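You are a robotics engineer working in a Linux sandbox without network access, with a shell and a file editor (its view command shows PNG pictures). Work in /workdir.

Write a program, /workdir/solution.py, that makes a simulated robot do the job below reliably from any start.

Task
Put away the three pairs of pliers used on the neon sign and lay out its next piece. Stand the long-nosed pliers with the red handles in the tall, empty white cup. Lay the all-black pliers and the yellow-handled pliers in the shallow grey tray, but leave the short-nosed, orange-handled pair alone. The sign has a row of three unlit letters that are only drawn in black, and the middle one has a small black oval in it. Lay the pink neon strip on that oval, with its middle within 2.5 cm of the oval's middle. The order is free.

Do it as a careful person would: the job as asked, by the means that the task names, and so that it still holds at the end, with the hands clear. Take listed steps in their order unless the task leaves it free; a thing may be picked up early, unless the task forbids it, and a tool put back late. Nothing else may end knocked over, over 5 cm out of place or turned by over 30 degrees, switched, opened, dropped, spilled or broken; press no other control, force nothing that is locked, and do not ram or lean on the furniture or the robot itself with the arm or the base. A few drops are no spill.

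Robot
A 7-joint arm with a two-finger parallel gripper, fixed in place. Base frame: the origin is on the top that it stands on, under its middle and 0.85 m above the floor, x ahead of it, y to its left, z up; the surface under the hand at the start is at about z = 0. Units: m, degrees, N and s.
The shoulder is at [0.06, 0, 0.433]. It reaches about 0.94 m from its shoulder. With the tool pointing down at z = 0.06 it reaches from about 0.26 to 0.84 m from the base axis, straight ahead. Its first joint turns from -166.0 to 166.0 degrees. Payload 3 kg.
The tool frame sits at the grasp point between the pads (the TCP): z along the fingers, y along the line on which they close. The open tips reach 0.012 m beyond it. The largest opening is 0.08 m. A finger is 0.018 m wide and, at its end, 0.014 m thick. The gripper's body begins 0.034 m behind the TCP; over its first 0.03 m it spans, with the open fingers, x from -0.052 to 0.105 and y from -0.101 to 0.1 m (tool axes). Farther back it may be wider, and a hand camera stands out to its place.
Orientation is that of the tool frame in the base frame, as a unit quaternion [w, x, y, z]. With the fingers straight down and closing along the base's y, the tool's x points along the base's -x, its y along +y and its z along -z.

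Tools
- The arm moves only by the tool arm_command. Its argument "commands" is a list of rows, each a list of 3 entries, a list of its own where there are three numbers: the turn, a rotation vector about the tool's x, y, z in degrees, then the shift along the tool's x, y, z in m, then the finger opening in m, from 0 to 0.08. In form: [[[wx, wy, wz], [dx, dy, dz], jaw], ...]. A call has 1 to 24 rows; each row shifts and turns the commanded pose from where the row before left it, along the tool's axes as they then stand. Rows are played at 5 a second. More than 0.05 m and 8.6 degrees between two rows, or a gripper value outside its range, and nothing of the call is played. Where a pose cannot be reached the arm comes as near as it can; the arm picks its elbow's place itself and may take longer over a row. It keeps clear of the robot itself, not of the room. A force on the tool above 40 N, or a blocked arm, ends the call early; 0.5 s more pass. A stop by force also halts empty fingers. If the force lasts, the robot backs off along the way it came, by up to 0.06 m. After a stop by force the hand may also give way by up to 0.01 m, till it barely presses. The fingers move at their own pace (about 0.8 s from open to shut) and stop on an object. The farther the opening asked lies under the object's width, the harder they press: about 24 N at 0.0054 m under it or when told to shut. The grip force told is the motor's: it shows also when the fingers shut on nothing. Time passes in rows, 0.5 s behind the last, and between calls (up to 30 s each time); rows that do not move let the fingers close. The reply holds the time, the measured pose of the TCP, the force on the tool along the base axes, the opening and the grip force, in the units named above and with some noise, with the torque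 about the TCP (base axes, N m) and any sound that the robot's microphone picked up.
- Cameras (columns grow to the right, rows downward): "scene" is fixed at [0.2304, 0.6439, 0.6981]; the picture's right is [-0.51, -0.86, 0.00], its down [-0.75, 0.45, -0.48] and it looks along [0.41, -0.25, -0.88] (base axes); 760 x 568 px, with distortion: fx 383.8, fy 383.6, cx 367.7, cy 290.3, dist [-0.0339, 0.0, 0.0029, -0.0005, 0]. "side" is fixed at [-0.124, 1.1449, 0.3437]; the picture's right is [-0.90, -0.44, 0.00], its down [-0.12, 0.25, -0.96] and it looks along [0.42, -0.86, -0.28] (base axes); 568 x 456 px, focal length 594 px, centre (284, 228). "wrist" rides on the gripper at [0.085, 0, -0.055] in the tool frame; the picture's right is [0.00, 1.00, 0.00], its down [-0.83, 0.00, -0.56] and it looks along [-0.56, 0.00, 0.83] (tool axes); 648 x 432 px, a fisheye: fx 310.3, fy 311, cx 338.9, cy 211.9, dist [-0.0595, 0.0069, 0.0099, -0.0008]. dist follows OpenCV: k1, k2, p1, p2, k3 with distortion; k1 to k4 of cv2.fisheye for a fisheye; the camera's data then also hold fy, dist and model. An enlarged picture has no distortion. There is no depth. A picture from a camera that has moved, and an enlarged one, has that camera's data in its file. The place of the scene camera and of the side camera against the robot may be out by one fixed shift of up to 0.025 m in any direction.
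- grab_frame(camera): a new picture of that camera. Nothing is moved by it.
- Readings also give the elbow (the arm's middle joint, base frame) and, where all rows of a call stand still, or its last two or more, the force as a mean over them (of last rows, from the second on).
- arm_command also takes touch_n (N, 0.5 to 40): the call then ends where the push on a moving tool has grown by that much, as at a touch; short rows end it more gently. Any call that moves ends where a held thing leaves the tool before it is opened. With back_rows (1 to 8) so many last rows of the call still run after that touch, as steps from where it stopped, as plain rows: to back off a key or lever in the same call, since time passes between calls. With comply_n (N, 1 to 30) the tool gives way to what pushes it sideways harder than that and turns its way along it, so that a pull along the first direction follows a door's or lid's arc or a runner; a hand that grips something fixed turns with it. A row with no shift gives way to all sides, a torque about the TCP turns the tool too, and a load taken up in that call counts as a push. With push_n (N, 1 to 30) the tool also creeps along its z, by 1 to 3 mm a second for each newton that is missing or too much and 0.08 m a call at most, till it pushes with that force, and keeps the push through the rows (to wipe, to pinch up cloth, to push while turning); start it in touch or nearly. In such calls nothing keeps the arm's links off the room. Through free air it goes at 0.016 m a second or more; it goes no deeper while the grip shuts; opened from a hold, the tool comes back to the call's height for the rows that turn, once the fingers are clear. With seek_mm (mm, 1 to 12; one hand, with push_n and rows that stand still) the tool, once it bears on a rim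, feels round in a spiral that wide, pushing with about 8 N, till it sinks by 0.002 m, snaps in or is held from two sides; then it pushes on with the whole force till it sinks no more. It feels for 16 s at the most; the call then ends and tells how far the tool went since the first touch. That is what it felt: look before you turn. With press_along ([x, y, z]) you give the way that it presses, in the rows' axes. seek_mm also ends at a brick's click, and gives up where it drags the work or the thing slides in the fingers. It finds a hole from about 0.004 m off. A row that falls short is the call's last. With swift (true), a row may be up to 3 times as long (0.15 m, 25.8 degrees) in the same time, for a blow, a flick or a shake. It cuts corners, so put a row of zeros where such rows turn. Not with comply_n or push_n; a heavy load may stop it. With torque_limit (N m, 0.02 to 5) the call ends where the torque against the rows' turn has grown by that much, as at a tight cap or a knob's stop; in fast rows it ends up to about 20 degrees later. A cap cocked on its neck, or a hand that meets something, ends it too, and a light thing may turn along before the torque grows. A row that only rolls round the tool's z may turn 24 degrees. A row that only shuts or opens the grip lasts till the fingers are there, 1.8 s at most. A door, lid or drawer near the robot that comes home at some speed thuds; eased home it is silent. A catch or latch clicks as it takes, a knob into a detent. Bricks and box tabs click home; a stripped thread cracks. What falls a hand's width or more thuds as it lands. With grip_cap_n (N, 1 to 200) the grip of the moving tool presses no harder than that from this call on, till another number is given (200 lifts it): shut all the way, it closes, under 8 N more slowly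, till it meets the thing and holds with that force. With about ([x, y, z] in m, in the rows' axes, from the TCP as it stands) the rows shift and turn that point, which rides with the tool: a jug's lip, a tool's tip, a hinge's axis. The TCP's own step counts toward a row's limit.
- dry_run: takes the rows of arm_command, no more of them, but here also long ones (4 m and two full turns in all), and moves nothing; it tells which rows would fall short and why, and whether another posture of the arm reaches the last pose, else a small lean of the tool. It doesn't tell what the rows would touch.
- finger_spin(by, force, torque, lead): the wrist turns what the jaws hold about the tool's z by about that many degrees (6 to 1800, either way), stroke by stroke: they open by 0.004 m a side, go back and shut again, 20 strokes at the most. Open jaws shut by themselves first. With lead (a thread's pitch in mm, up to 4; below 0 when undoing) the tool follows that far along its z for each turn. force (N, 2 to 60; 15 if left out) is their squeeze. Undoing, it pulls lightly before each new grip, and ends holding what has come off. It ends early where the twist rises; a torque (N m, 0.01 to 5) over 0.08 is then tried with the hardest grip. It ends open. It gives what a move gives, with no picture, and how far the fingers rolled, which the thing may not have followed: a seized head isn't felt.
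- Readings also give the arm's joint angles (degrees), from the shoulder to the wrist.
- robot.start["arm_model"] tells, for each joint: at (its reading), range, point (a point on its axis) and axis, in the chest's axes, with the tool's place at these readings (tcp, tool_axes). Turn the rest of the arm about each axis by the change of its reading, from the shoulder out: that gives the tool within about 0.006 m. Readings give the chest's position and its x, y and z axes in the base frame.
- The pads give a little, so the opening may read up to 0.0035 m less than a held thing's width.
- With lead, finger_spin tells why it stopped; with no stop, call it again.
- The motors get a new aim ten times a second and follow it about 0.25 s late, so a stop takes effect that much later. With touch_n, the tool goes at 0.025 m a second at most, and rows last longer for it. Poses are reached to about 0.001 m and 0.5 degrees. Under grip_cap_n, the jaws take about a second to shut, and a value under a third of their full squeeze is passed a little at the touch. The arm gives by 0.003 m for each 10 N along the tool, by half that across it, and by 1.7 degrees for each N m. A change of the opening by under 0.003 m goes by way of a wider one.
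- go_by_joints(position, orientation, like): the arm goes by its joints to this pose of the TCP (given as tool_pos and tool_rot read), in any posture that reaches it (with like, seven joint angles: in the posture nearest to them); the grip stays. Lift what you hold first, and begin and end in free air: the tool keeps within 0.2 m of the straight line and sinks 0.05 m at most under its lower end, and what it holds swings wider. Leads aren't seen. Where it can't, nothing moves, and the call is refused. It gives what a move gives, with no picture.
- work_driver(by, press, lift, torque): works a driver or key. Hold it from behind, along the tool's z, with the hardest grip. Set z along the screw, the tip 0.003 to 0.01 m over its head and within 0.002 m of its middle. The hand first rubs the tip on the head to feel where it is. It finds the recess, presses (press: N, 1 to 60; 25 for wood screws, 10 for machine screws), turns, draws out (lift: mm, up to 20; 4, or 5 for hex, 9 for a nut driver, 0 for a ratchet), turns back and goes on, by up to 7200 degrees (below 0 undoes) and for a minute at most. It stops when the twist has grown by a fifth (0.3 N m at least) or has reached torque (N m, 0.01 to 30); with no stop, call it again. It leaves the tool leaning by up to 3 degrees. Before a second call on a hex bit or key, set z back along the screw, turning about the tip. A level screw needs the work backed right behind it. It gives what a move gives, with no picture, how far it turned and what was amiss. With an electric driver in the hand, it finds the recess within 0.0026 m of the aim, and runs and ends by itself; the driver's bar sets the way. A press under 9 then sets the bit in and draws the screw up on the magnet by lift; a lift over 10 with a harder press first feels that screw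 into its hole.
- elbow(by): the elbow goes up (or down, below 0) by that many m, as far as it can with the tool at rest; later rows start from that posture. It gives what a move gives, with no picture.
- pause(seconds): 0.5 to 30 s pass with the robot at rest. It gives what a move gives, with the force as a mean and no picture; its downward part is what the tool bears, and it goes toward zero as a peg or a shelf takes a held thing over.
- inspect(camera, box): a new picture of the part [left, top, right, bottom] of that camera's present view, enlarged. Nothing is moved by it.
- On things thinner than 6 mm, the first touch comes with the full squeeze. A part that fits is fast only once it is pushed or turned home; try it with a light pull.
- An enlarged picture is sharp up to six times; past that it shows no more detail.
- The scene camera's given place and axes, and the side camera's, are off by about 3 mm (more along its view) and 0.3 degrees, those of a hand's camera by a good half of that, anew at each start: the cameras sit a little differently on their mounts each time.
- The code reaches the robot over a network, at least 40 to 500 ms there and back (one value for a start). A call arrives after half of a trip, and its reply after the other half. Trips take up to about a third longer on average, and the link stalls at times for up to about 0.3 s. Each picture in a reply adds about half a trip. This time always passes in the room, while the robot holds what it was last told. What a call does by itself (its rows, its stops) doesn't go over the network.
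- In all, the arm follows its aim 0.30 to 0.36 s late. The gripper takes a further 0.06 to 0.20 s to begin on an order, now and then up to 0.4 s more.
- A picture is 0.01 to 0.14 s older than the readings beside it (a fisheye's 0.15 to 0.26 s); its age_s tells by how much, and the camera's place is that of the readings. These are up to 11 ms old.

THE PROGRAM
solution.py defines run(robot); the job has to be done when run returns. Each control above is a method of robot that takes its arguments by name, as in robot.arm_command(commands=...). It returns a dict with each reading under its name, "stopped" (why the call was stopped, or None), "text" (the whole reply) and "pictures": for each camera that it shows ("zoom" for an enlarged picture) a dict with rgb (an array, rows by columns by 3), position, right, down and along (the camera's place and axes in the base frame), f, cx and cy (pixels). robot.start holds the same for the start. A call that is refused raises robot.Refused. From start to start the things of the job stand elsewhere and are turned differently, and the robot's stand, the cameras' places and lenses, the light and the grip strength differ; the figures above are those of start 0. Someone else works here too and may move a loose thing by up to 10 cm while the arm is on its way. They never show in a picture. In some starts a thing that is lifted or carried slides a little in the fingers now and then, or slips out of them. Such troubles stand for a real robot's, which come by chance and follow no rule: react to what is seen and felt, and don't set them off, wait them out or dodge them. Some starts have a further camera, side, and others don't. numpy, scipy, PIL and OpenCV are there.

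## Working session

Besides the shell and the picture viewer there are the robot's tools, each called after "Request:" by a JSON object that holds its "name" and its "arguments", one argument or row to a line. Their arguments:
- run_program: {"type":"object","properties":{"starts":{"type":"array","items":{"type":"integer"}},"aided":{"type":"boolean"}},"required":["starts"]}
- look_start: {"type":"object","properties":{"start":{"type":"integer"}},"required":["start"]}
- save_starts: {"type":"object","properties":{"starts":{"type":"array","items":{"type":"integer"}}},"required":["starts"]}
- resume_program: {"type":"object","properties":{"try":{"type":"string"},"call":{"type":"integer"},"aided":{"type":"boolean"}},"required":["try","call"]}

Start 0 reads:
time_s: 0.0
tool_pos: [0.5494, 0.1067, 0.2549]
tool_rot: [0.0, 0.0, 1.0, 0.0]
force: [-0.5, -0.2, 0.4]
torque: [0.04, -0.02, 0.0]
width: 0.0801
grip_force: 0.0
joint angles: [12.6, 8.6, -0.3, 137.2, 0.0, 34.2, 12.3]
elbow: [0.1838, 0.029, 0.7309]
chest position: [0.0001, -0.0, 0.4331]
chest axes: [[1.0, 0.0004, 0.0], [-0.0004, 1.0, 0.0], [0.0, 0.0, 1.0]]
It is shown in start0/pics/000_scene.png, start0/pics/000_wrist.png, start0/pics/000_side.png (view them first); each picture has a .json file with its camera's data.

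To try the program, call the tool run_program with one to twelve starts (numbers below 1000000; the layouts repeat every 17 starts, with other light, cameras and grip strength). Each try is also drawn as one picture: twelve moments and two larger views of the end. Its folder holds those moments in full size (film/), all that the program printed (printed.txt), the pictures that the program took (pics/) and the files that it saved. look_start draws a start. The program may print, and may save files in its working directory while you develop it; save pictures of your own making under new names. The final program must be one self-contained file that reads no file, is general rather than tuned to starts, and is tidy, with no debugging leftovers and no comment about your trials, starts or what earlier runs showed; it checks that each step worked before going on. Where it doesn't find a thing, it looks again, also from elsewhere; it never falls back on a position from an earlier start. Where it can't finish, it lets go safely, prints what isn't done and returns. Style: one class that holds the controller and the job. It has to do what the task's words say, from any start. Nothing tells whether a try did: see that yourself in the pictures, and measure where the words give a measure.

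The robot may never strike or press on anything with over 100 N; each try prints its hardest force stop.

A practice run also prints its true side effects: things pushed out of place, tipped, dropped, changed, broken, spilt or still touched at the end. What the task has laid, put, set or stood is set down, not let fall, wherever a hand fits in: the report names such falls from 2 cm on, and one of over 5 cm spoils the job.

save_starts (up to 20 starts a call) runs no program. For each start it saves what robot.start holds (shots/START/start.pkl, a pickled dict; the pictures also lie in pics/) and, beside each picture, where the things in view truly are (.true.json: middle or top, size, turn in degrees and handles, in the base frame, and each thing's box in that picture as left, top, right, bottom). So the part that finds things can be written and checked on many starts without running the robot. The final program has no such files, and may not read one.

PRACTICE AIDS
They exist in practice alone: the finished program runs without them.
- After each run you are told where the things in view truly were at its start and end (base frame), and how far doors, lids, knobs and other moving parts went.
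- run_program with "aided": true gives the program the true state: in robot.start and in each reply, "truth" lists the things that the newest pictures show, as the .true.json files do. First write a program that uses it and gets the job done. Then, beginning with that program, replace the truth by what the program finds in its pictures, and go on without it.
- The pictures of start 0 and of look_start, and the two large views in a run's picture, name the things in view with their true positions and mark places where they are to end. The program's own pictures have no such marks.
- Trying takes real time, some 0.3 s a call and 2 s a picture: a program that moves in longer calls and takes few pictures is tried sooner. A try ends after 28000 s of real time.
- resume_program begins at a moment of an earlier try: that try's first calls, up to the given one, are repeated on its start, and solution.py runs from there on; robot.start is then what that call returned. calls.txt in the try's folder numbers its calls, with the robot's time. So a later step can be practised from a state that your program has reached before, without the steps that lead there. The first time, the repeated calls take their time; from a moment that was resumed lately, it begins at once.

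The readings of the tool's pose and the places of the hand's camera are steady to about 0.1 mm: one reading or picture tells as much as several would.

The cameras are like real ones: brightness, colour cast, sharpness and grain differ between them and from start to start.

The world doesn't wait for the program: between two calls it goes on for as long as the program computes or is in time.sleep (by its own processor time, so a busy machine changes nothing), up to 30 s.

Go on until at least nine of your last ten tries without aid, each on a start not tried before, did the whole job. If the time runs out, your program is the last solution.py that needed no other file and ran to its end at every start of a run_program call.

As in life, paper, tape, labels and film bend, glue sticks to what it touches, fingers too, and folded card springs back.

```bash
cd /workdir; ls -laR . | head -50; cat start0/pics/*.json; nproc; free -g; python3 -c "import cv2, numpy, scipy; print(cv2.__version__, numpy.__version__, scipy.__version__)"; pip list 2>/dev/null
```

```text
.:
total 16
drwxr-xr-x  4 agent agent 4096 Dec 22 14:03 .
drwxr-xr-x 22 root  root  4096 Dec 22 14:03 ..
drwxr-xr-x  2 agent agent 4096 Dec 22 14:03 pics
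drwxr-xr-x  3 agent agent 4096 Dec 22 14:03 start0

./pics:
total 8
drwxr-xr-x 2 agent agent 4096 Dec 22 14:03 .
drwxr-xr-x 4 agent agent 4096 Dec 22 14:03 ..

./start0:
total 12
drwxr-xr-x 3 agent agent 4096 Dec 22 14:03 .
drwxr-xr-x 4 agent agent 4096 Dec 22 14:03 ..
drwxr-xr-x 2 agent agent 4096 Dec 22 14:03 pics

./start0/pics:
total 1328
drwxr-xr-x 2 agent agent   4096 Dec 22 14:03 .
drwxr-xr-x 3 agent agent   4096 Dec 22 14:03 ..
-rw-r--r-- 1 agent agent    275 Jan  1  1970 000_scene.json
-rw-r--r-- 1 agent agent 614087 Jan  1  1970 000_scene.png
-rw-r--r-- 1 agent agent    198 Jan  1  1970 000_side.json
-rw-r--r-- 1 agent agent 343534 Jan  1  1970 000_side.png
-rw-r--r-- 1 agent agent    273 Jan  1  1970 000_wrist.json
-rw-r--r-- 1 agent agent 379525 Jan  1  1970 000_wrist.png
{"position": [0.2304, 0.6439, 0.6981], "right": [-0.5111, -0.8595, 0.0], "down": [-0.7535, 0.4481, -0.4812], "along": [0.4136, -0.2459, -0.8766], "f": 383.8, "cx": 367.7, "cy": 290.3, "fy": 383.6, "dist": [-0.0339, 0.0, 0.0029, -0.0005, 0], "model": "radial", "age_s": 0.114}{"position": [-0.124, 1.1449, 0.3437], "right": [-0.897, -0.4421, 0.0], "down": [-0.1241, 0.2518, -0.9598], "along": [0.4243, -0.8609, -0.2807], "f": 594.0, "cx": 284.0, "cy": 228.0, "age_s": 0.109}{"position": [0.4634, 0.107, 0.3106], "right": [-0.0003, 1.0, -0.0004], "down": [0.8261, 0.0005, 0.5635], "along": [0.5635, -0.0002, -0.8261], "f": 310.3, "cx": 338.9, "cy": 211.9, "fy": 311.0, "dist": [-0.0595, 0.0069, 0.0099, -0.0008], "model": "fisheye", "age_s": 0.236}2
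               total        used        free      shared  buff/cache   available
Mem:               3           0           3           0           0           3
Swap:              0           0           0
4.12.0 2.3.5 1.16.1
```

View /workdir/start0/pics/000_scene.png

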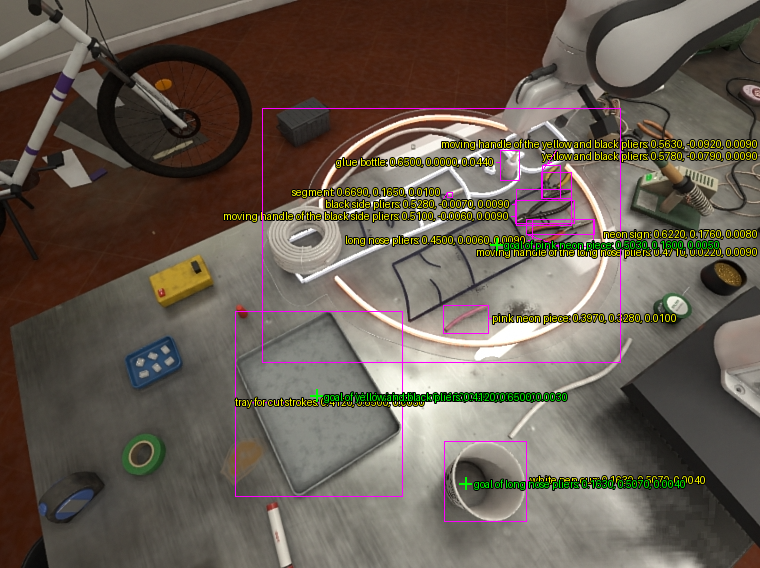

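View /workdir/start0/pics/000_wrist.png

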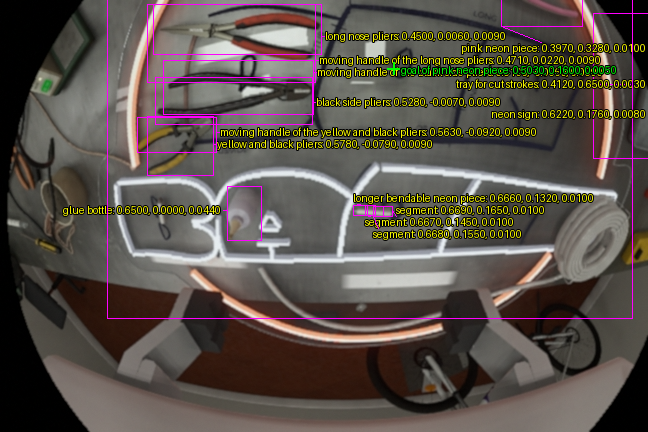

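View /workdir/start0/pics/000_side.png

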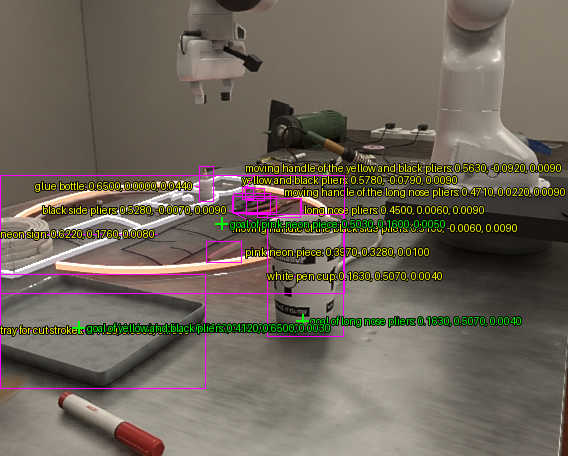

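Request:
{"name": "save_starts", "arguments": {
  "starts": [0,1,2,3,4,5,6,7,8,9,10,11,12,13,14,15,16]
}}

```text
shots/0: start.pkl, pics/000_scene.true.json, pics/000_wrist.true.json, pics/000_side.true.json
shots/1: start.pkl, pics/000_scene.true.json, pics/000_wrist.true.json, pics/000_side.true.json
shots/2: start.pkl, pics/000_scene.true.json, pics/000_wrist.true.json, pics/000_side.true.json
shots/3: start.pkl, pics/000_scene.true.json, pics/000_wrist.true.json, pics/000_side.true.json
shots/4: start.pkl, pics/000_scene.true.json, pics/000_wrist.true.json, pics/000_side.true.json
shots/5: start.pkl, pics/000_scene.true.json, pics/000_wrist.true.json, pics/000_side.true.json
shots/6: start.pkl, pics/000_scene.true.json, pics/000_wrist.true.json, pics/000_side.true.json
shots/7: start.pkl, pics/000_scene.true.json, pics/000_wrist.true.json, pics/000_side.true.json
shots/8: start.pkl, pics/000_scene.true.json, pics/000_wrist.true.json, pics/000_side.true.json
shots/9: start.pkl, pics/000_scene.true.json, pics/000_wrist.true.json, pics/000_side.true.json
shots/10: start.pkl, pics/000_scene.true.json, pics/000_wrist.true.json, pics/000_side.true.json
shots/11: start.pkl, pics/000_scene.true.json, pics/000_wrist.true.json, pics/000_side.true.json
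shots/12: start.pkl, pics/000_scene.true.json, pics/000_wrist.true.json, pics/000_side.true.json
shots/13: start.pkl, pics/000_scene.true.json, pics/000_wrist.true.json, pics/000_side.true.json
shots/14: start.pkl, pics/000_scene.true.json, pics/000_wrist.true.json, pics/000_side.true.json
shots/15: start.pkl, pics/000_scene.true.json, pics/000_wrist.true.json, pics/000_side.true.json
shots/16: start.pkl, pics/000_scene.true.json, pics/000_wrist.true.json, pics/000_side.true.json
```

```bash
cd /workdir; ls shots/0 shots/0/pics; cat shots/0/pics/000_scene.true.json; echo; python3 -c "
import pickle
d=pickle.load(open('shots/0/start.pkl','rb'))
for k,v in d.items():
    if k=='pictures':
        for c,p in v.items():
            print(c,{a:(b if a!='rgb' else b.shape) for a,b in p.items()})
    else: print(k,repr(v))
"
```

```text
shots/0:
pics
start.pkl

shots/0/pics:
000_scene.json
000_scene.png
000_scene.true.json
000_side.json
000_side.png
000_side.true.json
000_wrist.json
000_wrist.png
000_wrist.true.json
{"time_s": 0.0, "things": [{"name": "long nose pliers", "centre": [0.45, 0.006, 0.009], "size": [0.169, 0.032, 0.01], "yaw": -104.0, "tilt": 0, "foot_top_z": [0.004, 0.014], "box": [532, 219, 593, 246]}, {"name": "white pen cup", "top": [0.163, 0.507, 0.004], "size": [0.04, 0.04], "yaw": 41.0, "box": [444, 441, 526, 521]}, {"name": "black side pliers", "centre": [0.528, -0.007, 0.009], "size": [0.178, 0.038, 0.01], "yaw": 87.0, "tilt": 0, "foot_top_z": [0.004, 0.014], "box": [516, 189, 571, 225]}, {"name": "tray for cut strokes", "top": [0.412, 0.65, 0.003], "size": [0.18, 0.24], "yaw": 90.0, "box": [235, 311, 402, 496]}, {"name": "yellow and black pliers", "centre": [0.578, -0.079, 0.009], "size": [0.122, 0.034, 0.01], "yaw": 113.0, "tilt": 0, "foot_top_z": [0.004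, 0.014], "box": [542, 165, 560, 198]}, {"name": "pink neon piece", "centre": [0.397, 0.328, 0.01], "size": [0.104, 0.013, 0.012], "yaw": 90.0, "tilt": 0, "foot_top_z": [0.004, 0.016], "box": [443, 305, 488, 333]}, {"name": "upper letter outline", "top": [0.485, 0.193, 0.004], "size": [0.12, 0.12], "yaw": 90.0}, {"name": "glue bottle", "centre": [0.65, 0.0, 0.044], "size": [0.031, 0.031, 0.08], "yaw": 110.0, "tilt": 0, "foot_top_z": [0.004, 0.084], "box": [500, 150, 519, 180]}, {"name": "moving handle of the long nose pliers", "centre": [0.471, 0.022, 0.009], "moves": "turns", "axis": [0.0, 0.0, -1.0], "pivot": [0.453, -0.016, 0.009], "now": 0.0, "shut_open": [0.0, 32.0], "box": [526, 219, 594, 234]}, {"name": "longer bendable neon piece", "centre": [0.666, 0.132, 0.01], "size": [0.014, 0.007, 0.012], "yaw": 84.0, "tilt": 0, "foot_top_z": [0.004, 0.016]}, {"name": "moving handle of the black side pliers", "centre": [0.51, -0.006, 0.009], "moves": "turns", "axis": [0.0, 0.0, -1.0], "pivot": [0.524, 0.055, 0.009], "now": 0.0, "shut_open": [0.0, 32.0], "box": [515, 200, 574, 223]}, {"name": "segment", "centre": [0.667, 0.145, 0.01], "moves": "turns", "axis": [0.0, 0.0, 1.0], "pivot": [0.666, 0.14, 0.004], "now": 0.0, "shut_open": [-60.0, 60.0]}, {"name": "neon sign", "centre": [0.622, 0.176, 0.008], "size": [0.882, 0.72, 0.015], "yaw": 90.0, "tilt": 0, "foot_top_z": [0.0, 0.015], "box": [262, 108, 620, 362]}, {"name": "segment", "centre": [0.668, 0.155, 0.01], "moves": "turns", "axis": [0.0, 0.0, 1.0], "pivot": [0.667, 0.15, 0.004], "now": 0.0, "shut_open": [-60.0, 60.0]}, {"name": "segment", "centre": [0.669, 0.165, 0.01], "moves": "turns", "axis": [0.0, 0.0, 1.0], "pivot": [0.668, 0.16, 0.004], "now": 0.0, "shut_open": [-60.0, 60.0], "box": [447, 192, 452, 197]}, {"name":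 "moving handle of the yellow and black pliers", "centre": [0.563, -0.092, 0.009], "moves": "turns", "axis": [0.0, 0.0, -1.0], "pivot": [0.56, -0.051, 0.009], "now": -0.0, "shut_open": [0.0, 32.0], "box": [541, 172, 571, 198]}]}
stopped None
text 'time_s: 0.0\ntool_pos: [0.5494, 0.1067, 0.2549]\ntool_rot: [0.0, 0.0, 1.0, 0.0]\nforce: [-0.5, -0.2, 0.4]\ntorque: [0.04, -0.02, 0.0]\nwidth: 0.0801\ngrip_force: 0.0\njoint angles: [12.6, 8.6, -0.3, 137.2, 0.0, 34.2, 12.3]\nelbow: [0.1838, 0.029, 0.7309]\nchest position: [0.0001, -0.0, 0.4331]\nchest axes: [[1.0, 0.0004, 0.0], [-0.0004, 1.0, 0.0], [0.0, 0.0, 1.0]]'
time_s 0.0
tool_pos [0.5494, 0.1067, 0.2549]
tool_rot [0.0, 0.0, 1.0, 0.0]
force [-0.5, -0.2, 0.4]
torque [0.04, -0.02, 0.0]
width 0.0801
grip_force 0.0
joint angles [12.6, 8.6, -0.3, 137.2, 0.0, 34.2, 12.3]
elbow [0.1838, 0.029, 0.7309]
chest position [0.0001, -0.0, 0.4331]
chest axes [[1.0, 0.0004, 0.0], [-0.0004, 1.0, 0.0], [0.0, 0.0, 1.0]]
scene {'position': array([0.2304, 0.6439, 0.6981]), 'right': array([-0.5111, -0.8595,  0.    ]), 'down': array([-0.7535,  0.4481, -0.4812]), 'along': array([ 0.4136, -0.2459, -0.8766]), 'f': 383.8, 'cx': 367.7, 'cy': 290.3, 'fy': 383.6, 'dist': array([-0.0339,  0.    ,  0.0029, -0.0005,  0.    ]), 'model': 'radial', 'age_s': 0.114, 'rgb': (568, 760, 3)}
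wrist {'position': array([0.4634, 0.107 , 0.3106]), 'right': array([-3.e-04,  1.e+00, -4.e-04]), 'down': array([8.261e-01, 5.000e-04, 5.635e-01]), 'along': array([ 5.635e-01, -2.000e-04, -8.261e-01]), 'f': 310.3, 'cx': 338.9, 'cy': 211.9, 'fy': 311.0, 'dist': array([-0.0595,  0.0069,  0.0099, -0.0008]), 'model': 'fisheye', 'age_s': 0.236, 'rgb': (432, 648, 3)}
side {'position': array([-0.124 ,  1.1449,  0.3437]), 'right': array([-0.897 , -0.4421,  0.    ]), 'down': array([-0.1241,  0.2518, -0.9598]), 'along': array([ 0.4243, -0.8609, -0.2807]), 'f': 594.0, 'cx': 284.0, 'cy': 228.0, 'age_s': 0.109, 'rgb': (456, 568, 3)}
arm_model {'at': [12.55, 8.61, -0.26, 137.19, 0.01, 34.19, 12.28], 'range': [[-164.0, 164.0], [-99.0, 99.0], [-164.0, 164.0], [6.0, 174.0], [-164.0, 164.0], [-33.0, 179.0], [-209.0, 119.0]], 'point': [[0.06, 0.0, 0.0], [0.06, 0.0, 0.0], [0.1062, 0.0103, 0.3125], [0.1859, 0.0276, 0.3001], [0.4635, 0.088, 0.0289], [0.4635, 0.088, 0.0289], [0.5495, 0.1066, -0.0781]], 'axis': [[0.0, 0.0, 1.0], [-0.2174, 0.9761, 0.0], [0.1461, 0.0325, 0.9887], [-0.213, 0.9771, -0.0007], [0.5493, 0.1192, -0.8271], [-0.2128, 0.9771, -0.0006], [0.0002, -0.0005, -1.0]], 'slides': [False, False, False, False, False, False, False], 'tcp': [0.5495, 0.1066, -0.1781], 'tool_axes': [[-1.0, -0.0002, -0.0002], [-0.0002, 1.0, -0.0005], [0.0002, -0.0005, -1.0]]}
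```

View /workdir/shots/0/pics/000_scene.png

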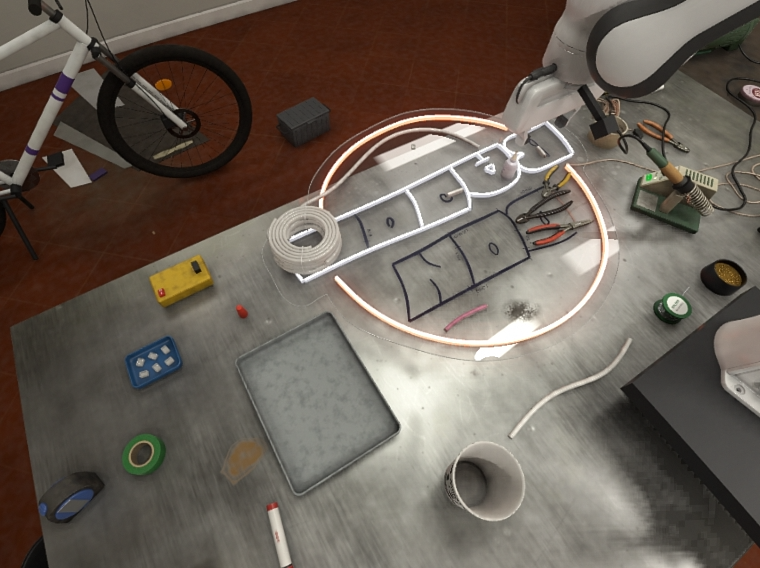

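View /workdir/shots/0/pics/000_wrist.png

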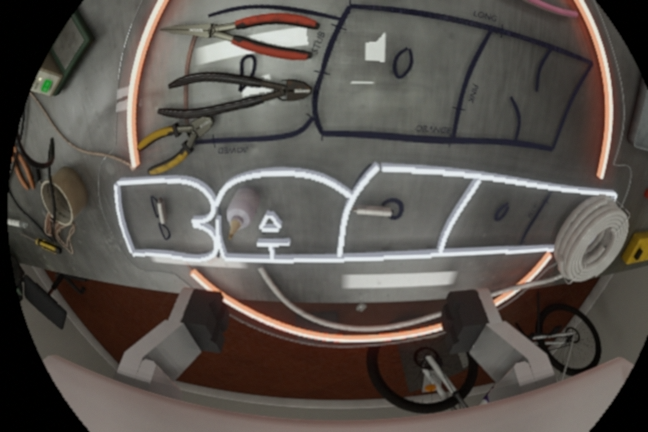

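```bash
cd /workdir; mkdir -p dev; cat > dev/tab.py <<'E'
import json,pickle,glob,sys
import numpy as np
for s in range(17):
    d=pickle.load(open(f'shots/{s}/start.pkl','rb'))
    th={}
    for c in ('scene','wrist','side'):
        try:
            for t in json.load(open(f'shots/{s}/pics/000_{c}.true.json'))['things']: th[t['name']]=t
        except Exception as e: pass
    print('==',s,d['tool_pos'],d['tool_rot'],list(d['pictures']),d['pictures']['scene']['position'],d['pictures']['scene']['rgb'].shape,d['pictures']['scene']['f'],d['pictures']['wrist']['rgb'].shape, d['pictures']['wrist']['f'],d['chest position'])
    for n in sorted(th):
        t=th[n]
        if n=='segment' or n.startswith('moving'): continue
        print('   ',n,t.get('centre',t.get('top')),t.get('size'),t.get('yaw'))
E
python3 dev/tab.py
python3 - <<'E'
from PIL import Image
for c in ('scene','wrist'):
  for k,r in enumerate([range(1,7),range(7,13),range(13,17)]):
    ims=[Image.open(f'/workdir/shots/{s}/pics/000_{c}.png') for s in r]
    w=max(i.width for i in ims);h=max(i.height for i in ims)
    M=Image.new('RGB',(w*3,h*2))
    for j,i in enumerate(ims): M.paste(i,((j%3)*w,(j//3)*h))
    M.save(f'/workdir/dev/m_{c}{k}.png')
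E
```

```text
== 0 [0.5494, 0.1067, 0.2549] [0.0, 0.0, 1.0, 0.0] ['scene', 'wrist', 'side'] [0.2304 0.6439 0.6981] (568, 760, 3) 383.8 (432, 648, 3) 310.3 [0.0001, -0.0, 0.4331]
    black side pliers [0.528, -0.007, 0.009] [0.178, 0.038, 0.01] 87.0
    glue bottle [0.65, 0.0, 0.044] [0.031, 0.031, 0.08] 110.0
    long nose pliers [0.45, 0.006, 0.009] [0.169, 0.032, 0.01] -104.0
    longer bendable neon piece [0.666, 0.132, 0.01] [0.014, 0.007, 0.012] 84.0
    neon sign [0.622, 0.176, 0.008] [0.882, 0.72, 0.015] 90.0
    pink neon piece [0.397, 0.328, 0.01] [0.104, 0.013, 0.012] 90.0
    tray for cut strokes [0.412, 0.65, 0.003] [0.18, 0.24] 90.0
    upper letter outline [0.485, 0.193, 0.004] [0.12, 0.12] 90.0
    white pen cup [0.163, 0.507, 0.004] [0.04, 0.04] 41.0
    yellow and black pliers [0.578, -0.079, 0.009] [0.122, 0.034, 0.01] 113.0
== 1 [0.4743, 0.2972, 0.2968] [0.0, -0.001, 1.0, 0.0] ['scene', 'wrist', 'side'] [0.0532 0.639  0.6978] (568, 760, 3) 349.3 (432, 648, 3) 310.3 [0.0, 0.0, 0.4331]
    black side pliers [0.528, 0.043, 0.009] [0.178, 0.038, 0.01] 87.0
    glue bottle [0.65, 0.05, 0.044] [0.031, 0.031, 0.08] 110.0
    length of soft neon flex [0.186, 0.29, 0.005] None None
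    long nose pliers [0.45, 0.056, 0.009] [0.169, 0.032, 0.01] -104.0
    longer bendable neon piece [0.666, 0.182, 0.01] [0.014, 0.007, 0.012] 84.0
    neon flex coil [0.706, 0.569, 0.039] [0.156, 0.156, 0.048] 90.0
    neon sign [0.622, 0.226, 0.008] [0.882, 0.72, 0.015] 90.0
    pink neon piece [0.397, 0.378, 0.01] [0.104, 0.013, 0.012] 90.0
    tray for cut strokes [0.412, 0.7, 0.003] [0.18, 0.24] 90.0
    upper letter outline [0.485, 0.243, 0.004] [0.12, 0.12] 90.0
    white pen cup [0.123, 0.628, 0.004] [0.04, 0.04] 19.0
    yellow and black pliers [0.578, -0.029, 0.009] [0.122, 0.034, 0.01] 113.0
== 2 [0.2479, 0.4715, 0.274] [0.0, 0.0, 1.0, 0.0] ['scene', 'wrist', 'side'] [ 0.3966 -0.4809  0.5443] (568, 760, 3) 397.7 (432, 648, 3) 310.3 [0.0, 0.0001, 0.433]
    black side pliers [0.528, 0.043, 0.009] [0.178, 0.038, 0.01] 87.0
    length of soft neon flex [0.186, 0.29, 0.005] None None
    long nose pliers [0.45, 0.056, 0.009] [0.169, 0.032, 0.01] -104.0
    pink neon piece [0.397, 0.378, 0.01] [0.104, 0.013, 0.012] 90.0
    tray for cut strokes [0.412, 0.7, 0.003] [0.18, 0.24] 90.0
    upper letter outline [0.485, 0.243, 0.004] [0.12, 0.12] 90.0
    white pen cup [0.042, 0.647, 0.004] [0.04, 0.04] 101.0
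    yellow and black pliers [0.578, -0.029, 0.009] [0.122, 0.034, 0.01] 113.0
== 3 [0.3586, 0.4026, 0.2253] [0.0, 0.0, 1.0, 0.0] ['scene', 'wrist', 'side'] [ 0.3924 -0.4817  0.5447] (568, 760, 3) 430.8 (432, 648, 3) 310.3 [-0.0, 0.0001, 0.433]
    black side pliers [0.528, 0.043, 0.009] [0.178, 0.038, 0.01] 87.0
    length of soft neon flex [0.186, 0.289, 0.005] None None
    long nose pliers [0.45, 0.056, 0.009] [0.169, 0.032, 0.01] -104.0
    longer bendable neon piece [0.666, 0.182, 0.01] [0.014, 0.007, 0.012] 84.0
    neon flex coil [0.706, 0.569, 0.039] [0.156, 0.156, 0.048] 90.0
    neon sign [0.622, 0.226, 0.008] [0.882, 0.72, 0.015] 90.0
    pink neon piece [0.397, 0.378, 0.01] [0.104, 0.013, 0.012] 90.0
    tray for cut strokes [0.413, 0.7, 0.003] [0.18, 0.24] 90.0
    upper letter outline [0.485, 0.242, 0.004] [0.12, 0.12] 90.0
    white pen cup [0.015, 0.635, 0.004] [0.04, 0.04] 35.0
    yellow and black pliers [0.578, -0.029, 0.009] [0.122, 0.034, 0.01] 113.0
== 4 [0.5179, 0.0305, 0.3009] [0.0, 0.0, 1.0, 0.0] ['scene', 'wrist', 'side'] [0.3924 0.64   0.6985] (568, 760, 3) 336.2 (432, 648, 3) 310.3 [0.0001, -0.0001, 0.4329]
    black side pliers [0.528, -0.007, 0.009] [0.178, 0.038, 0.01] 87.0
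    glue bottle [0.65, 0.0, 0.044] [0.031, 0.031, 0.08] 110.0
    long nose pliers [0.45, 0.006, 0.009] [0.169, 0.032, 0.01] -104.0
    longer bendable neon piece [0.666, 0.132, 0.01] [0.014, 0.007, 0.012] 84.0
    neon sign [0.622, 0.176, 0.008] [0.882, 0.72, 0.015] 90.0
    pink neon piece [0.397, 0.328, 0.01] [0.104, 0.013, 0.012] 90.0
    soldering iron [0.398, -0.223, 0.107] [0.027, 0.027, 0.233] -54.0
    tray for cut strokes [0.413, 0.65, 0.003] [0.18, 0.24] 90.0
    upper letter outline [0.485, 0.192, 0.004] [0.12, 0.12] 90.0
    white pen cup [0.173, 0.627, 0.004] [0.04, 0.04] 15.0
    yellow and black pliers [0.578, -0.079, 0.009] [0.122, 0.034, 0.01] 113.0
== 5 [0.3574, -0.3226, 0.2884] [0.0, 0.0, 1.0, 0.0] ['scene', 'wrist', 'side'] [0.2345 0.6375 0.7039] (568, 760, 3) 387.9 (432, 648, 3) 310.3 [0.0, -0.0, 0.4331]
    black side pliers [0.368, -0.379, 0.009] [0.178, 0.038, 0.01] 42.0
    glue bottle [0.46, -0.46, 0.044] [0.031, 0.031, 0.08] 65.0
    long nose pliers [0.322, -0.314, 0.009] [0.169, 0.032, 0.01] -149.0
    longer bendable neon piece [0.564, -0.377, 0.01] [0.014, 0.007, 0.012] 39.0
    neon sign [0.564, -0.315, 0.008] [0.882, 0.72, 0.015] 45.0
    pink neon piece [0.512, -0.049, 0.01] [0.104, 0.013, 0.012] 45.0
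    soldering iron [0.124, -0.439, 0.107] [0.027, 0.027, 0.233] -99.0
    tray for cut strokes [0.751, 0.168, 0.003] [0.18, 0.24] 45.0
    upper letter outline [0.479, -0.207, 0.004] [0.12, 0.12] 45.0
    white pen cup [0.348, 0.387, 0.004] [0.04, 0.04] 135.0
    yellow and black pliers [0.353, -0.465, 0.009] [0.122, 0.034, 0.01] 68.0
== 6 [0.4835, -0.0383, 0.2832] [0.0, 0.0, 1.0, 0.0] ['scene', 'wrist', 'side'] [0.0618 0.6404 0.7002] (568, 760, 3) 376.0 (432, 648, 3) 310.3 [0.0001, 0.0, 0.433]
    black side pliers [0.528, -0.007, 0.009] [0.178, 0.038, 0.01] 87.0
    glue bottle [0.65, 0.0, 0.044] [0.031, 0.031, 0.08] 110.0
    long nose pliers [0.45, 0.006, 0.009] [0.169, 0.032, 0.01] -104.0
    pink neon piece [0.397, 0.328, 0.01] [0.104, 0.013, 0.012] 90.0
    shorter bendable neon piece [0.654, -0.128, 0.01] [0.012, 0.007, 0.012] -10.0
    soldering iron [0.398, -0.223, 0.107] [0.027, 0.027, 0.233] -54.0
    soldering station switch [0.454, -0.268, 0.037] None None
    temperature dial [0.436, -0.279, 0.066] None None
    tray for cut strokes [0.412, 0.65, 0.003] [0.18, 0.24] 90.0
    upper letter outline [0.485, 0.193, 0.004] [0.12, 0.12] 90.0
    white pen cup [0.069, 0.532, 0.004] [0.04, 0.04] 145.0
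    yellow and black pliers [0.578, -0.079, 0.009] [0.122, 0.034, 0.01] 113.0
== 7 [0.4841, 0.0321, 0.2739] [0.0, 0.0, 1.0, 0.0] ['scene', 'wrist', 'side'] [0.063  0.6415 0.5404] (568, 760, 3) 321.1 (432, 648, 3) 310.3 [-0.0, 0.0, 0.433]
    black side pliers [0.528, 0.043, 0.009] [0.178, 0.038, 0.01] 87.0
    glue bottle [0.65, 0.05, 0.044] [0.031, 0.031, 0.08] 110.0
    long nose pliers [0.45, 0.056, 0.009] [0.169, 0.032, 0.01] -104.0
    longer bendable neon piece [0.666, 0.182, 0.01] [0.014, 0.007, 0.012] 84.0
    pink neon piece [0.397, 0.378, 0.01] [0.104, 0.013, 0.012] 90.0
    shorter bendable neon piece [0.654, -0.078, 0.01] [0.012, 0.007, 0.012] -10.0
    soldering iron [0.398, -0.173, 0.107] [0.027, 0.027, 0.233] -54.0
    temperature dial [0.436, -0.229, 0.066] None None
    tray for cut strokes [0.412, 0.7, 0.003] [0.18, 0.24] 90.0
    upper letter outline [0.485, 0.243, 0.004] [0.12, 0.12] 90.0
    white pen cup [0.023, 0.545, 0.004] [0.04, 0.04] 130.0
    yellow and black pliers [0.578, -0.029, 0.009] [0.122, 0.034, 0.01] 113.0
== 8 [0.2227, 0.3496, 0.2866] [0.0, 0.0, 1.0, 0.0] ['scene', 'wrist', 'side'] [0.3956 0.4962 0.5357] (568, 760, 3) 302.1 (432, 648, 3) 310.3 [0.0002, 0.0, 0.4332]
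    black side pliers [0.528, 0.043, 0.009] [0.178, 0.038, 0.01] 87.0
    length of soft neon flex [0.186, 0.29, 0.005] None None
    long nose pliers [0.45, 0.056, 0.009] [0.169, 0.032, 0.01] -104.0
    pink neon piece [0.397, 0.378, 0.01] [0.104, 0.013, 0.012] 90.0
    solder reel [0.198, -0.006, 0.016] [0.088, 0.056, 0.032] -80.0
    tray for cut strokes [0.412, 0.7, 0.003] [0.18, 0.24] 90.0
    upper letter outline [0.485, 0.243, 0.004] [0.12, 0.12] 90.0
    white pen cup [0.109, 0.738, 0.004] [0.04, 0.04] 170.0
    yellow and black pliers [0.578, -0.029, 0.009] [0.122, 0.034, 0.01] 113.0
== 9 [0.3168, 0.3399, 0.3209] [0.0, 0.0, 1.0, 0.0] ['scene', 'wrist', 'side'] [0.0647 0.644  0.5407] (568, 760, 3) 364.1 (432, 648, 3) 310.3 [0.0003, -0.0, 0.4333]
    black side pliers [0.528, -0.007, 0.009] [0.178, 0.038, 0.01] 87.0
    length of soft neon flex [0.186, 0.24, 0.005] None None
    long nose pliers [0.45, 0.006, 0.009] [0.169, 0.032, 0.01] -104.0
    pink neon piece [0.397, 0.328, 0.01] [0.104, 0.013, 0.012] 90.0
    tray for cut strokes [0.412, 0.65, 0.003] [0.18, 0.24] 90.0
    upper letter outline [0.485, 0.193, 0.004] [0.12, 0.12] 90.0
    white pen cup [0.107, 0.6, 0.004] [0.04, 0.04] -86.0
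    yellow and black pliers [0.578, -0.079, 0.009] [0.122, 0.034, 0.01] 113.0
== 10 [0.1268, 0.5005, 0.2648] [0.0, 0.0, 1.0, 0.0] ['scene', 'wrist', 'side'] [0.2201 0.6394 0.5375] (568, 760, 3) 391.2 (432, 648, 3) 310.3 [-0.0001, 0.0, 0.4329]
    black side pliers [0.528, 0.043, 0.009] [0.178, 0.038, 0.01] 87.0
    length of soft neon flex [0.186, 0.289, 0.005] None None
    long nose pliers [0.45, 0.056, 0.009] [0.169, 0.032, 0.01] -104.0
    marker pen [0.23, 0.85, 0.009] [0.135, 0.02, 0.018] 170.0
    pink neon piece [0.397, 0.378, 0.01] [0.104, 0.013, 0.012] 90.0
    tray for cut strokes [0.413, 0.7, 0.003] [0.18, 0.24] 90.0
    upper letter outline [0.485, 0.242, 0.004] [0.12, 0.12] 90.0
    white pen cup [0.094, 0.47, 0.004] [0.04, 0.04] -32.0
    yellow and black pliers [0.578, -0.029, 0.009] [0.122, 0.034, 0.01] 113.0
== 11 [0.5157, -0.0271, 0.3044] [0.0, 0.0, 1.0, 0.0] ['scene', 'wrist', 'side'] [ 0.2297 -0.6276  0.5546] (568, 760, 3) 387.2 (432, 648, 3) 310.3 [-0.0, -0.0002, 0.4331]
    black side pliers [0.528, 0.093, 0.009] [0.178, 0.038, 0.01] 87.0
    glue bottle [0.65, 0.1, 0.044] [0.031, 0.031, 0.08] 110.0
    long nose pliers [0.45, 0.106, 0.009] [0.169, 0.032, 0.01] -104.0
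    pink neon piece [0.397, 0.428, 0.01] [0.104, 0.013, 0.012] 90.0
    shorter bendable neon piece [0.654, -0.028, 0.01] [0.012, 0.007, 0.012] -10.0
    soldering iron [0.398, -0.123, 0.107] [0.027, 0.027, 0.233] -54.0
    soldering station [0.382, -0.17, 0.057] [0.112, 0.15, 0.114] 119.0
    soldering station switch [0.454, -0.168, 0.037] None None
    temperature dial [0.436, -0.179, 0.066] None None
    tray for cut strokes [0.413, 0.75, 0.003] [0.18, 0.24] 90.0
    upper letter outline [0.485, 0.292, 0.004] [0.12, 0.12] 90.0
    white pen cup [0.159, 0.692, 0.004] [0.04, 0.04] 98.0
    yellow and black pliers [0.578, 0.021, 0.009] [0.122, 0.034, 0.01] 113.0
== 12 [0.3333, 0.3525, 0.2624] [0.0, 0.0, 1.0, 0.0] ['scene', 'wrist', 'side'] [ 0.3978 -0.6301  0.705 ] (568, 760, 3) 430.1 (432, 648, 3) 310.3 [-0.0001, 0.0001, 0.4329]
    black side pliers [0.528, -0.007, 0.009] [0.178, 0.038, 0.01] 87.0
    length of soft neon flex [0.186, 0.24, 0.005] None None
    long nose pliers [0.45, 0.006, 0.009] [0.169, 0.032, 0.01] -104.0
    neon sign [0.622, 0.176, 0.008] [0.882, 0.72, 0.015] 90.0
    pink neon piece [0.397, 0.328, 0.01] [0.104, 0.013, 0.012] 90.0
    tray for cut strokes [0.412, 0.65, 0.003] [0.18, 0.24] 90.0
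    upper letter outline [0.485, 0.193, 0.004] [0.12, 0.12] 90.0
    white pen cup [0.03, 0.577, 0.004] [0.04, 0.04] 178.0
    yellow and black pliers [0.578, -0.079, 0.009] [0.122, 0.034, 0.01] 113.0
== 13 [0.4796, 0.2367, 0.2693] [0.0, 0.0, 1.0, 0.0] ['scene', 'wrist', 'side'] [0.0644 0.6432 0.5407] (568, 760, 3) 367.0 (432, 648, 3) 310.3 [-0.0001, -0.0002, 0.433]
    black side pliers [0.528, 0.043, 0.009] [0.178, 0.038, 0.01] 87.0
    glue bottle [0.65, 0.05, 0.044] [0.031, 0.031, 0.08] 110.0
    long nose pliers [0.45, 0.056, 0.009] [0.169, 0.032, 0.01] -104.0
    longer bendable neon piece [0.666, 0.182, 0.01] [0.014, 0.007, 0.012] 84.0
    neon sign [0.622, 0.226, 0.008] [0.882, 0.72, 0.015] 90.0
    pink neon piece [0.397, 0.378, 0.01] [0.104, 0.013, 0.012] 90.0
    tray for cut strokes [0.412, 0.7, 0.003] [0.18, 0.24] 90.0
    upper letter outline [0.485, 0.243, 0.004] [0.12, 0.12] 90.0
    white pen cup [0.182, 0.693, 0.004] [0.04, 0.04] 161.0
    yellow and black pliers [0.578, -0.029, 0.009] [0.122, 0.034, 0.01] 113.0
== 14 [0.1064, 0.4212, 0.2433] [0.0, 0.0, 1.0, 0.0] ['scene', 'wrist', 'side'] [0.2235 0.638  0.5384] (568, 760, 3) 342.4 (432, 648, 3) 310.3 [-0.0001, 0.0002, 0.4332]
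    black side pliers [0.528, 0.043, 0.009] [0.178, 0.038, 0.01] 87.0
    length of soft neon flex [0.186, 0.289, 0.005] None None
    long nose pliers [0.45, 0.056, 0.009] [0.169, 0.032, 0.01] -104.0
    pink neon piece [0.397, 0.378, 0.01] [0.104, 0.013, 0.012] 90.0
    tray for cut strokes [0.413, 0.7, 0.003] [0.18, 0.24] 90.0
    upper letter outline [0.485, 0.242, 0.004] [0.12, 0.12] 90.0
    white pen cup [0.081, 0.575, 0.004] [0.04, 0.04] -40.0
    yellow and black pliers [0.578, -0.029, 0.009] [0.122, 0.034, 0.01] 113.0
== 15 [0.3241, 0.3608, 0.2682] [0.0, 0.0, 1.0, 0.0] ['scene', 'wrist', 'side'] [ 0.3907 -0.4873  0.7007] (568, 760, 3) 328.7 (432, 648, 3) 310.3 [-0.0002, 0.0001, 0.433]
    black side pliers [0.528, -0.007, 0.009] [0.178, 0.038, 0.01] 87.0
    length of soft neon flex [0.186, 0.24, 0.005] None None
    long nose pliers [0.45, 0.006, 0.009] [0.169, 0.032, 0.01] -104.0
    pink neon piece [0.397, 0.328, 0.01] [0.104, 0.013, 0.012] 90.0
    tray for cut strokes [0.412, 0.65, 0.003] [0.18, 0.24] 90.0
    upper letter outline [0.485, 0.193, 0.004] [0.12, 0.12] 90.0
    white pen cup [0.067, 0.562, 0.004] [0.04, 0.04] 20.0
    yellow and black pliers [0.578, -0.079, 0.009] [0.122, 0.034, 0.01] 113.0
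== 16 [0.5476, 0.1164, 0.2672] [0.0, 0.0, 1.0, 0.0] ['scene', 'wrist', 'side'] [0.0541 0.6358 0.6998] (568, 760, 3) 340.4 (432, 648, 3) 310.3 [-0.0001, -0.0, 0.4331]
    black side pliers [0.528, 0.043, 0.009] [0.178, 0.038, 0.01] 87.0
    glue bottle [0.65, 0.05, 0.044] [0.031, 0.031, 0.08] 110.0
    long nose pliers [0.45, 0.056, 0.009] [0.169, 0.032, 0.01] -104.0
    longer bendable neon piece [0.666, 0.182, 0.01] [0.014, 0.007, 0.012] 84.0
    neon sign [0.622, 0.226, 0.008] [0.882, 0.72, 0.015] 90.0
    pink neon piece [0.397, 0.378, 0.01] [0.104, 0.013, 0.012] 90.0
    tray for cut strokes [0.412, 0.7, 0.003] [0.18, 0.24] 90.0
    upper letter outline [0.485, 0.243, 0.004] [0.12, 0.12] 90.0
    white pen cup [0.083, 0.573, 0.004] [0.04, 0.04] 179.0
    yellow and black pliers [0.578, -0.029, 0.009] [0.122, 0.034, 0.01] 113.0
```

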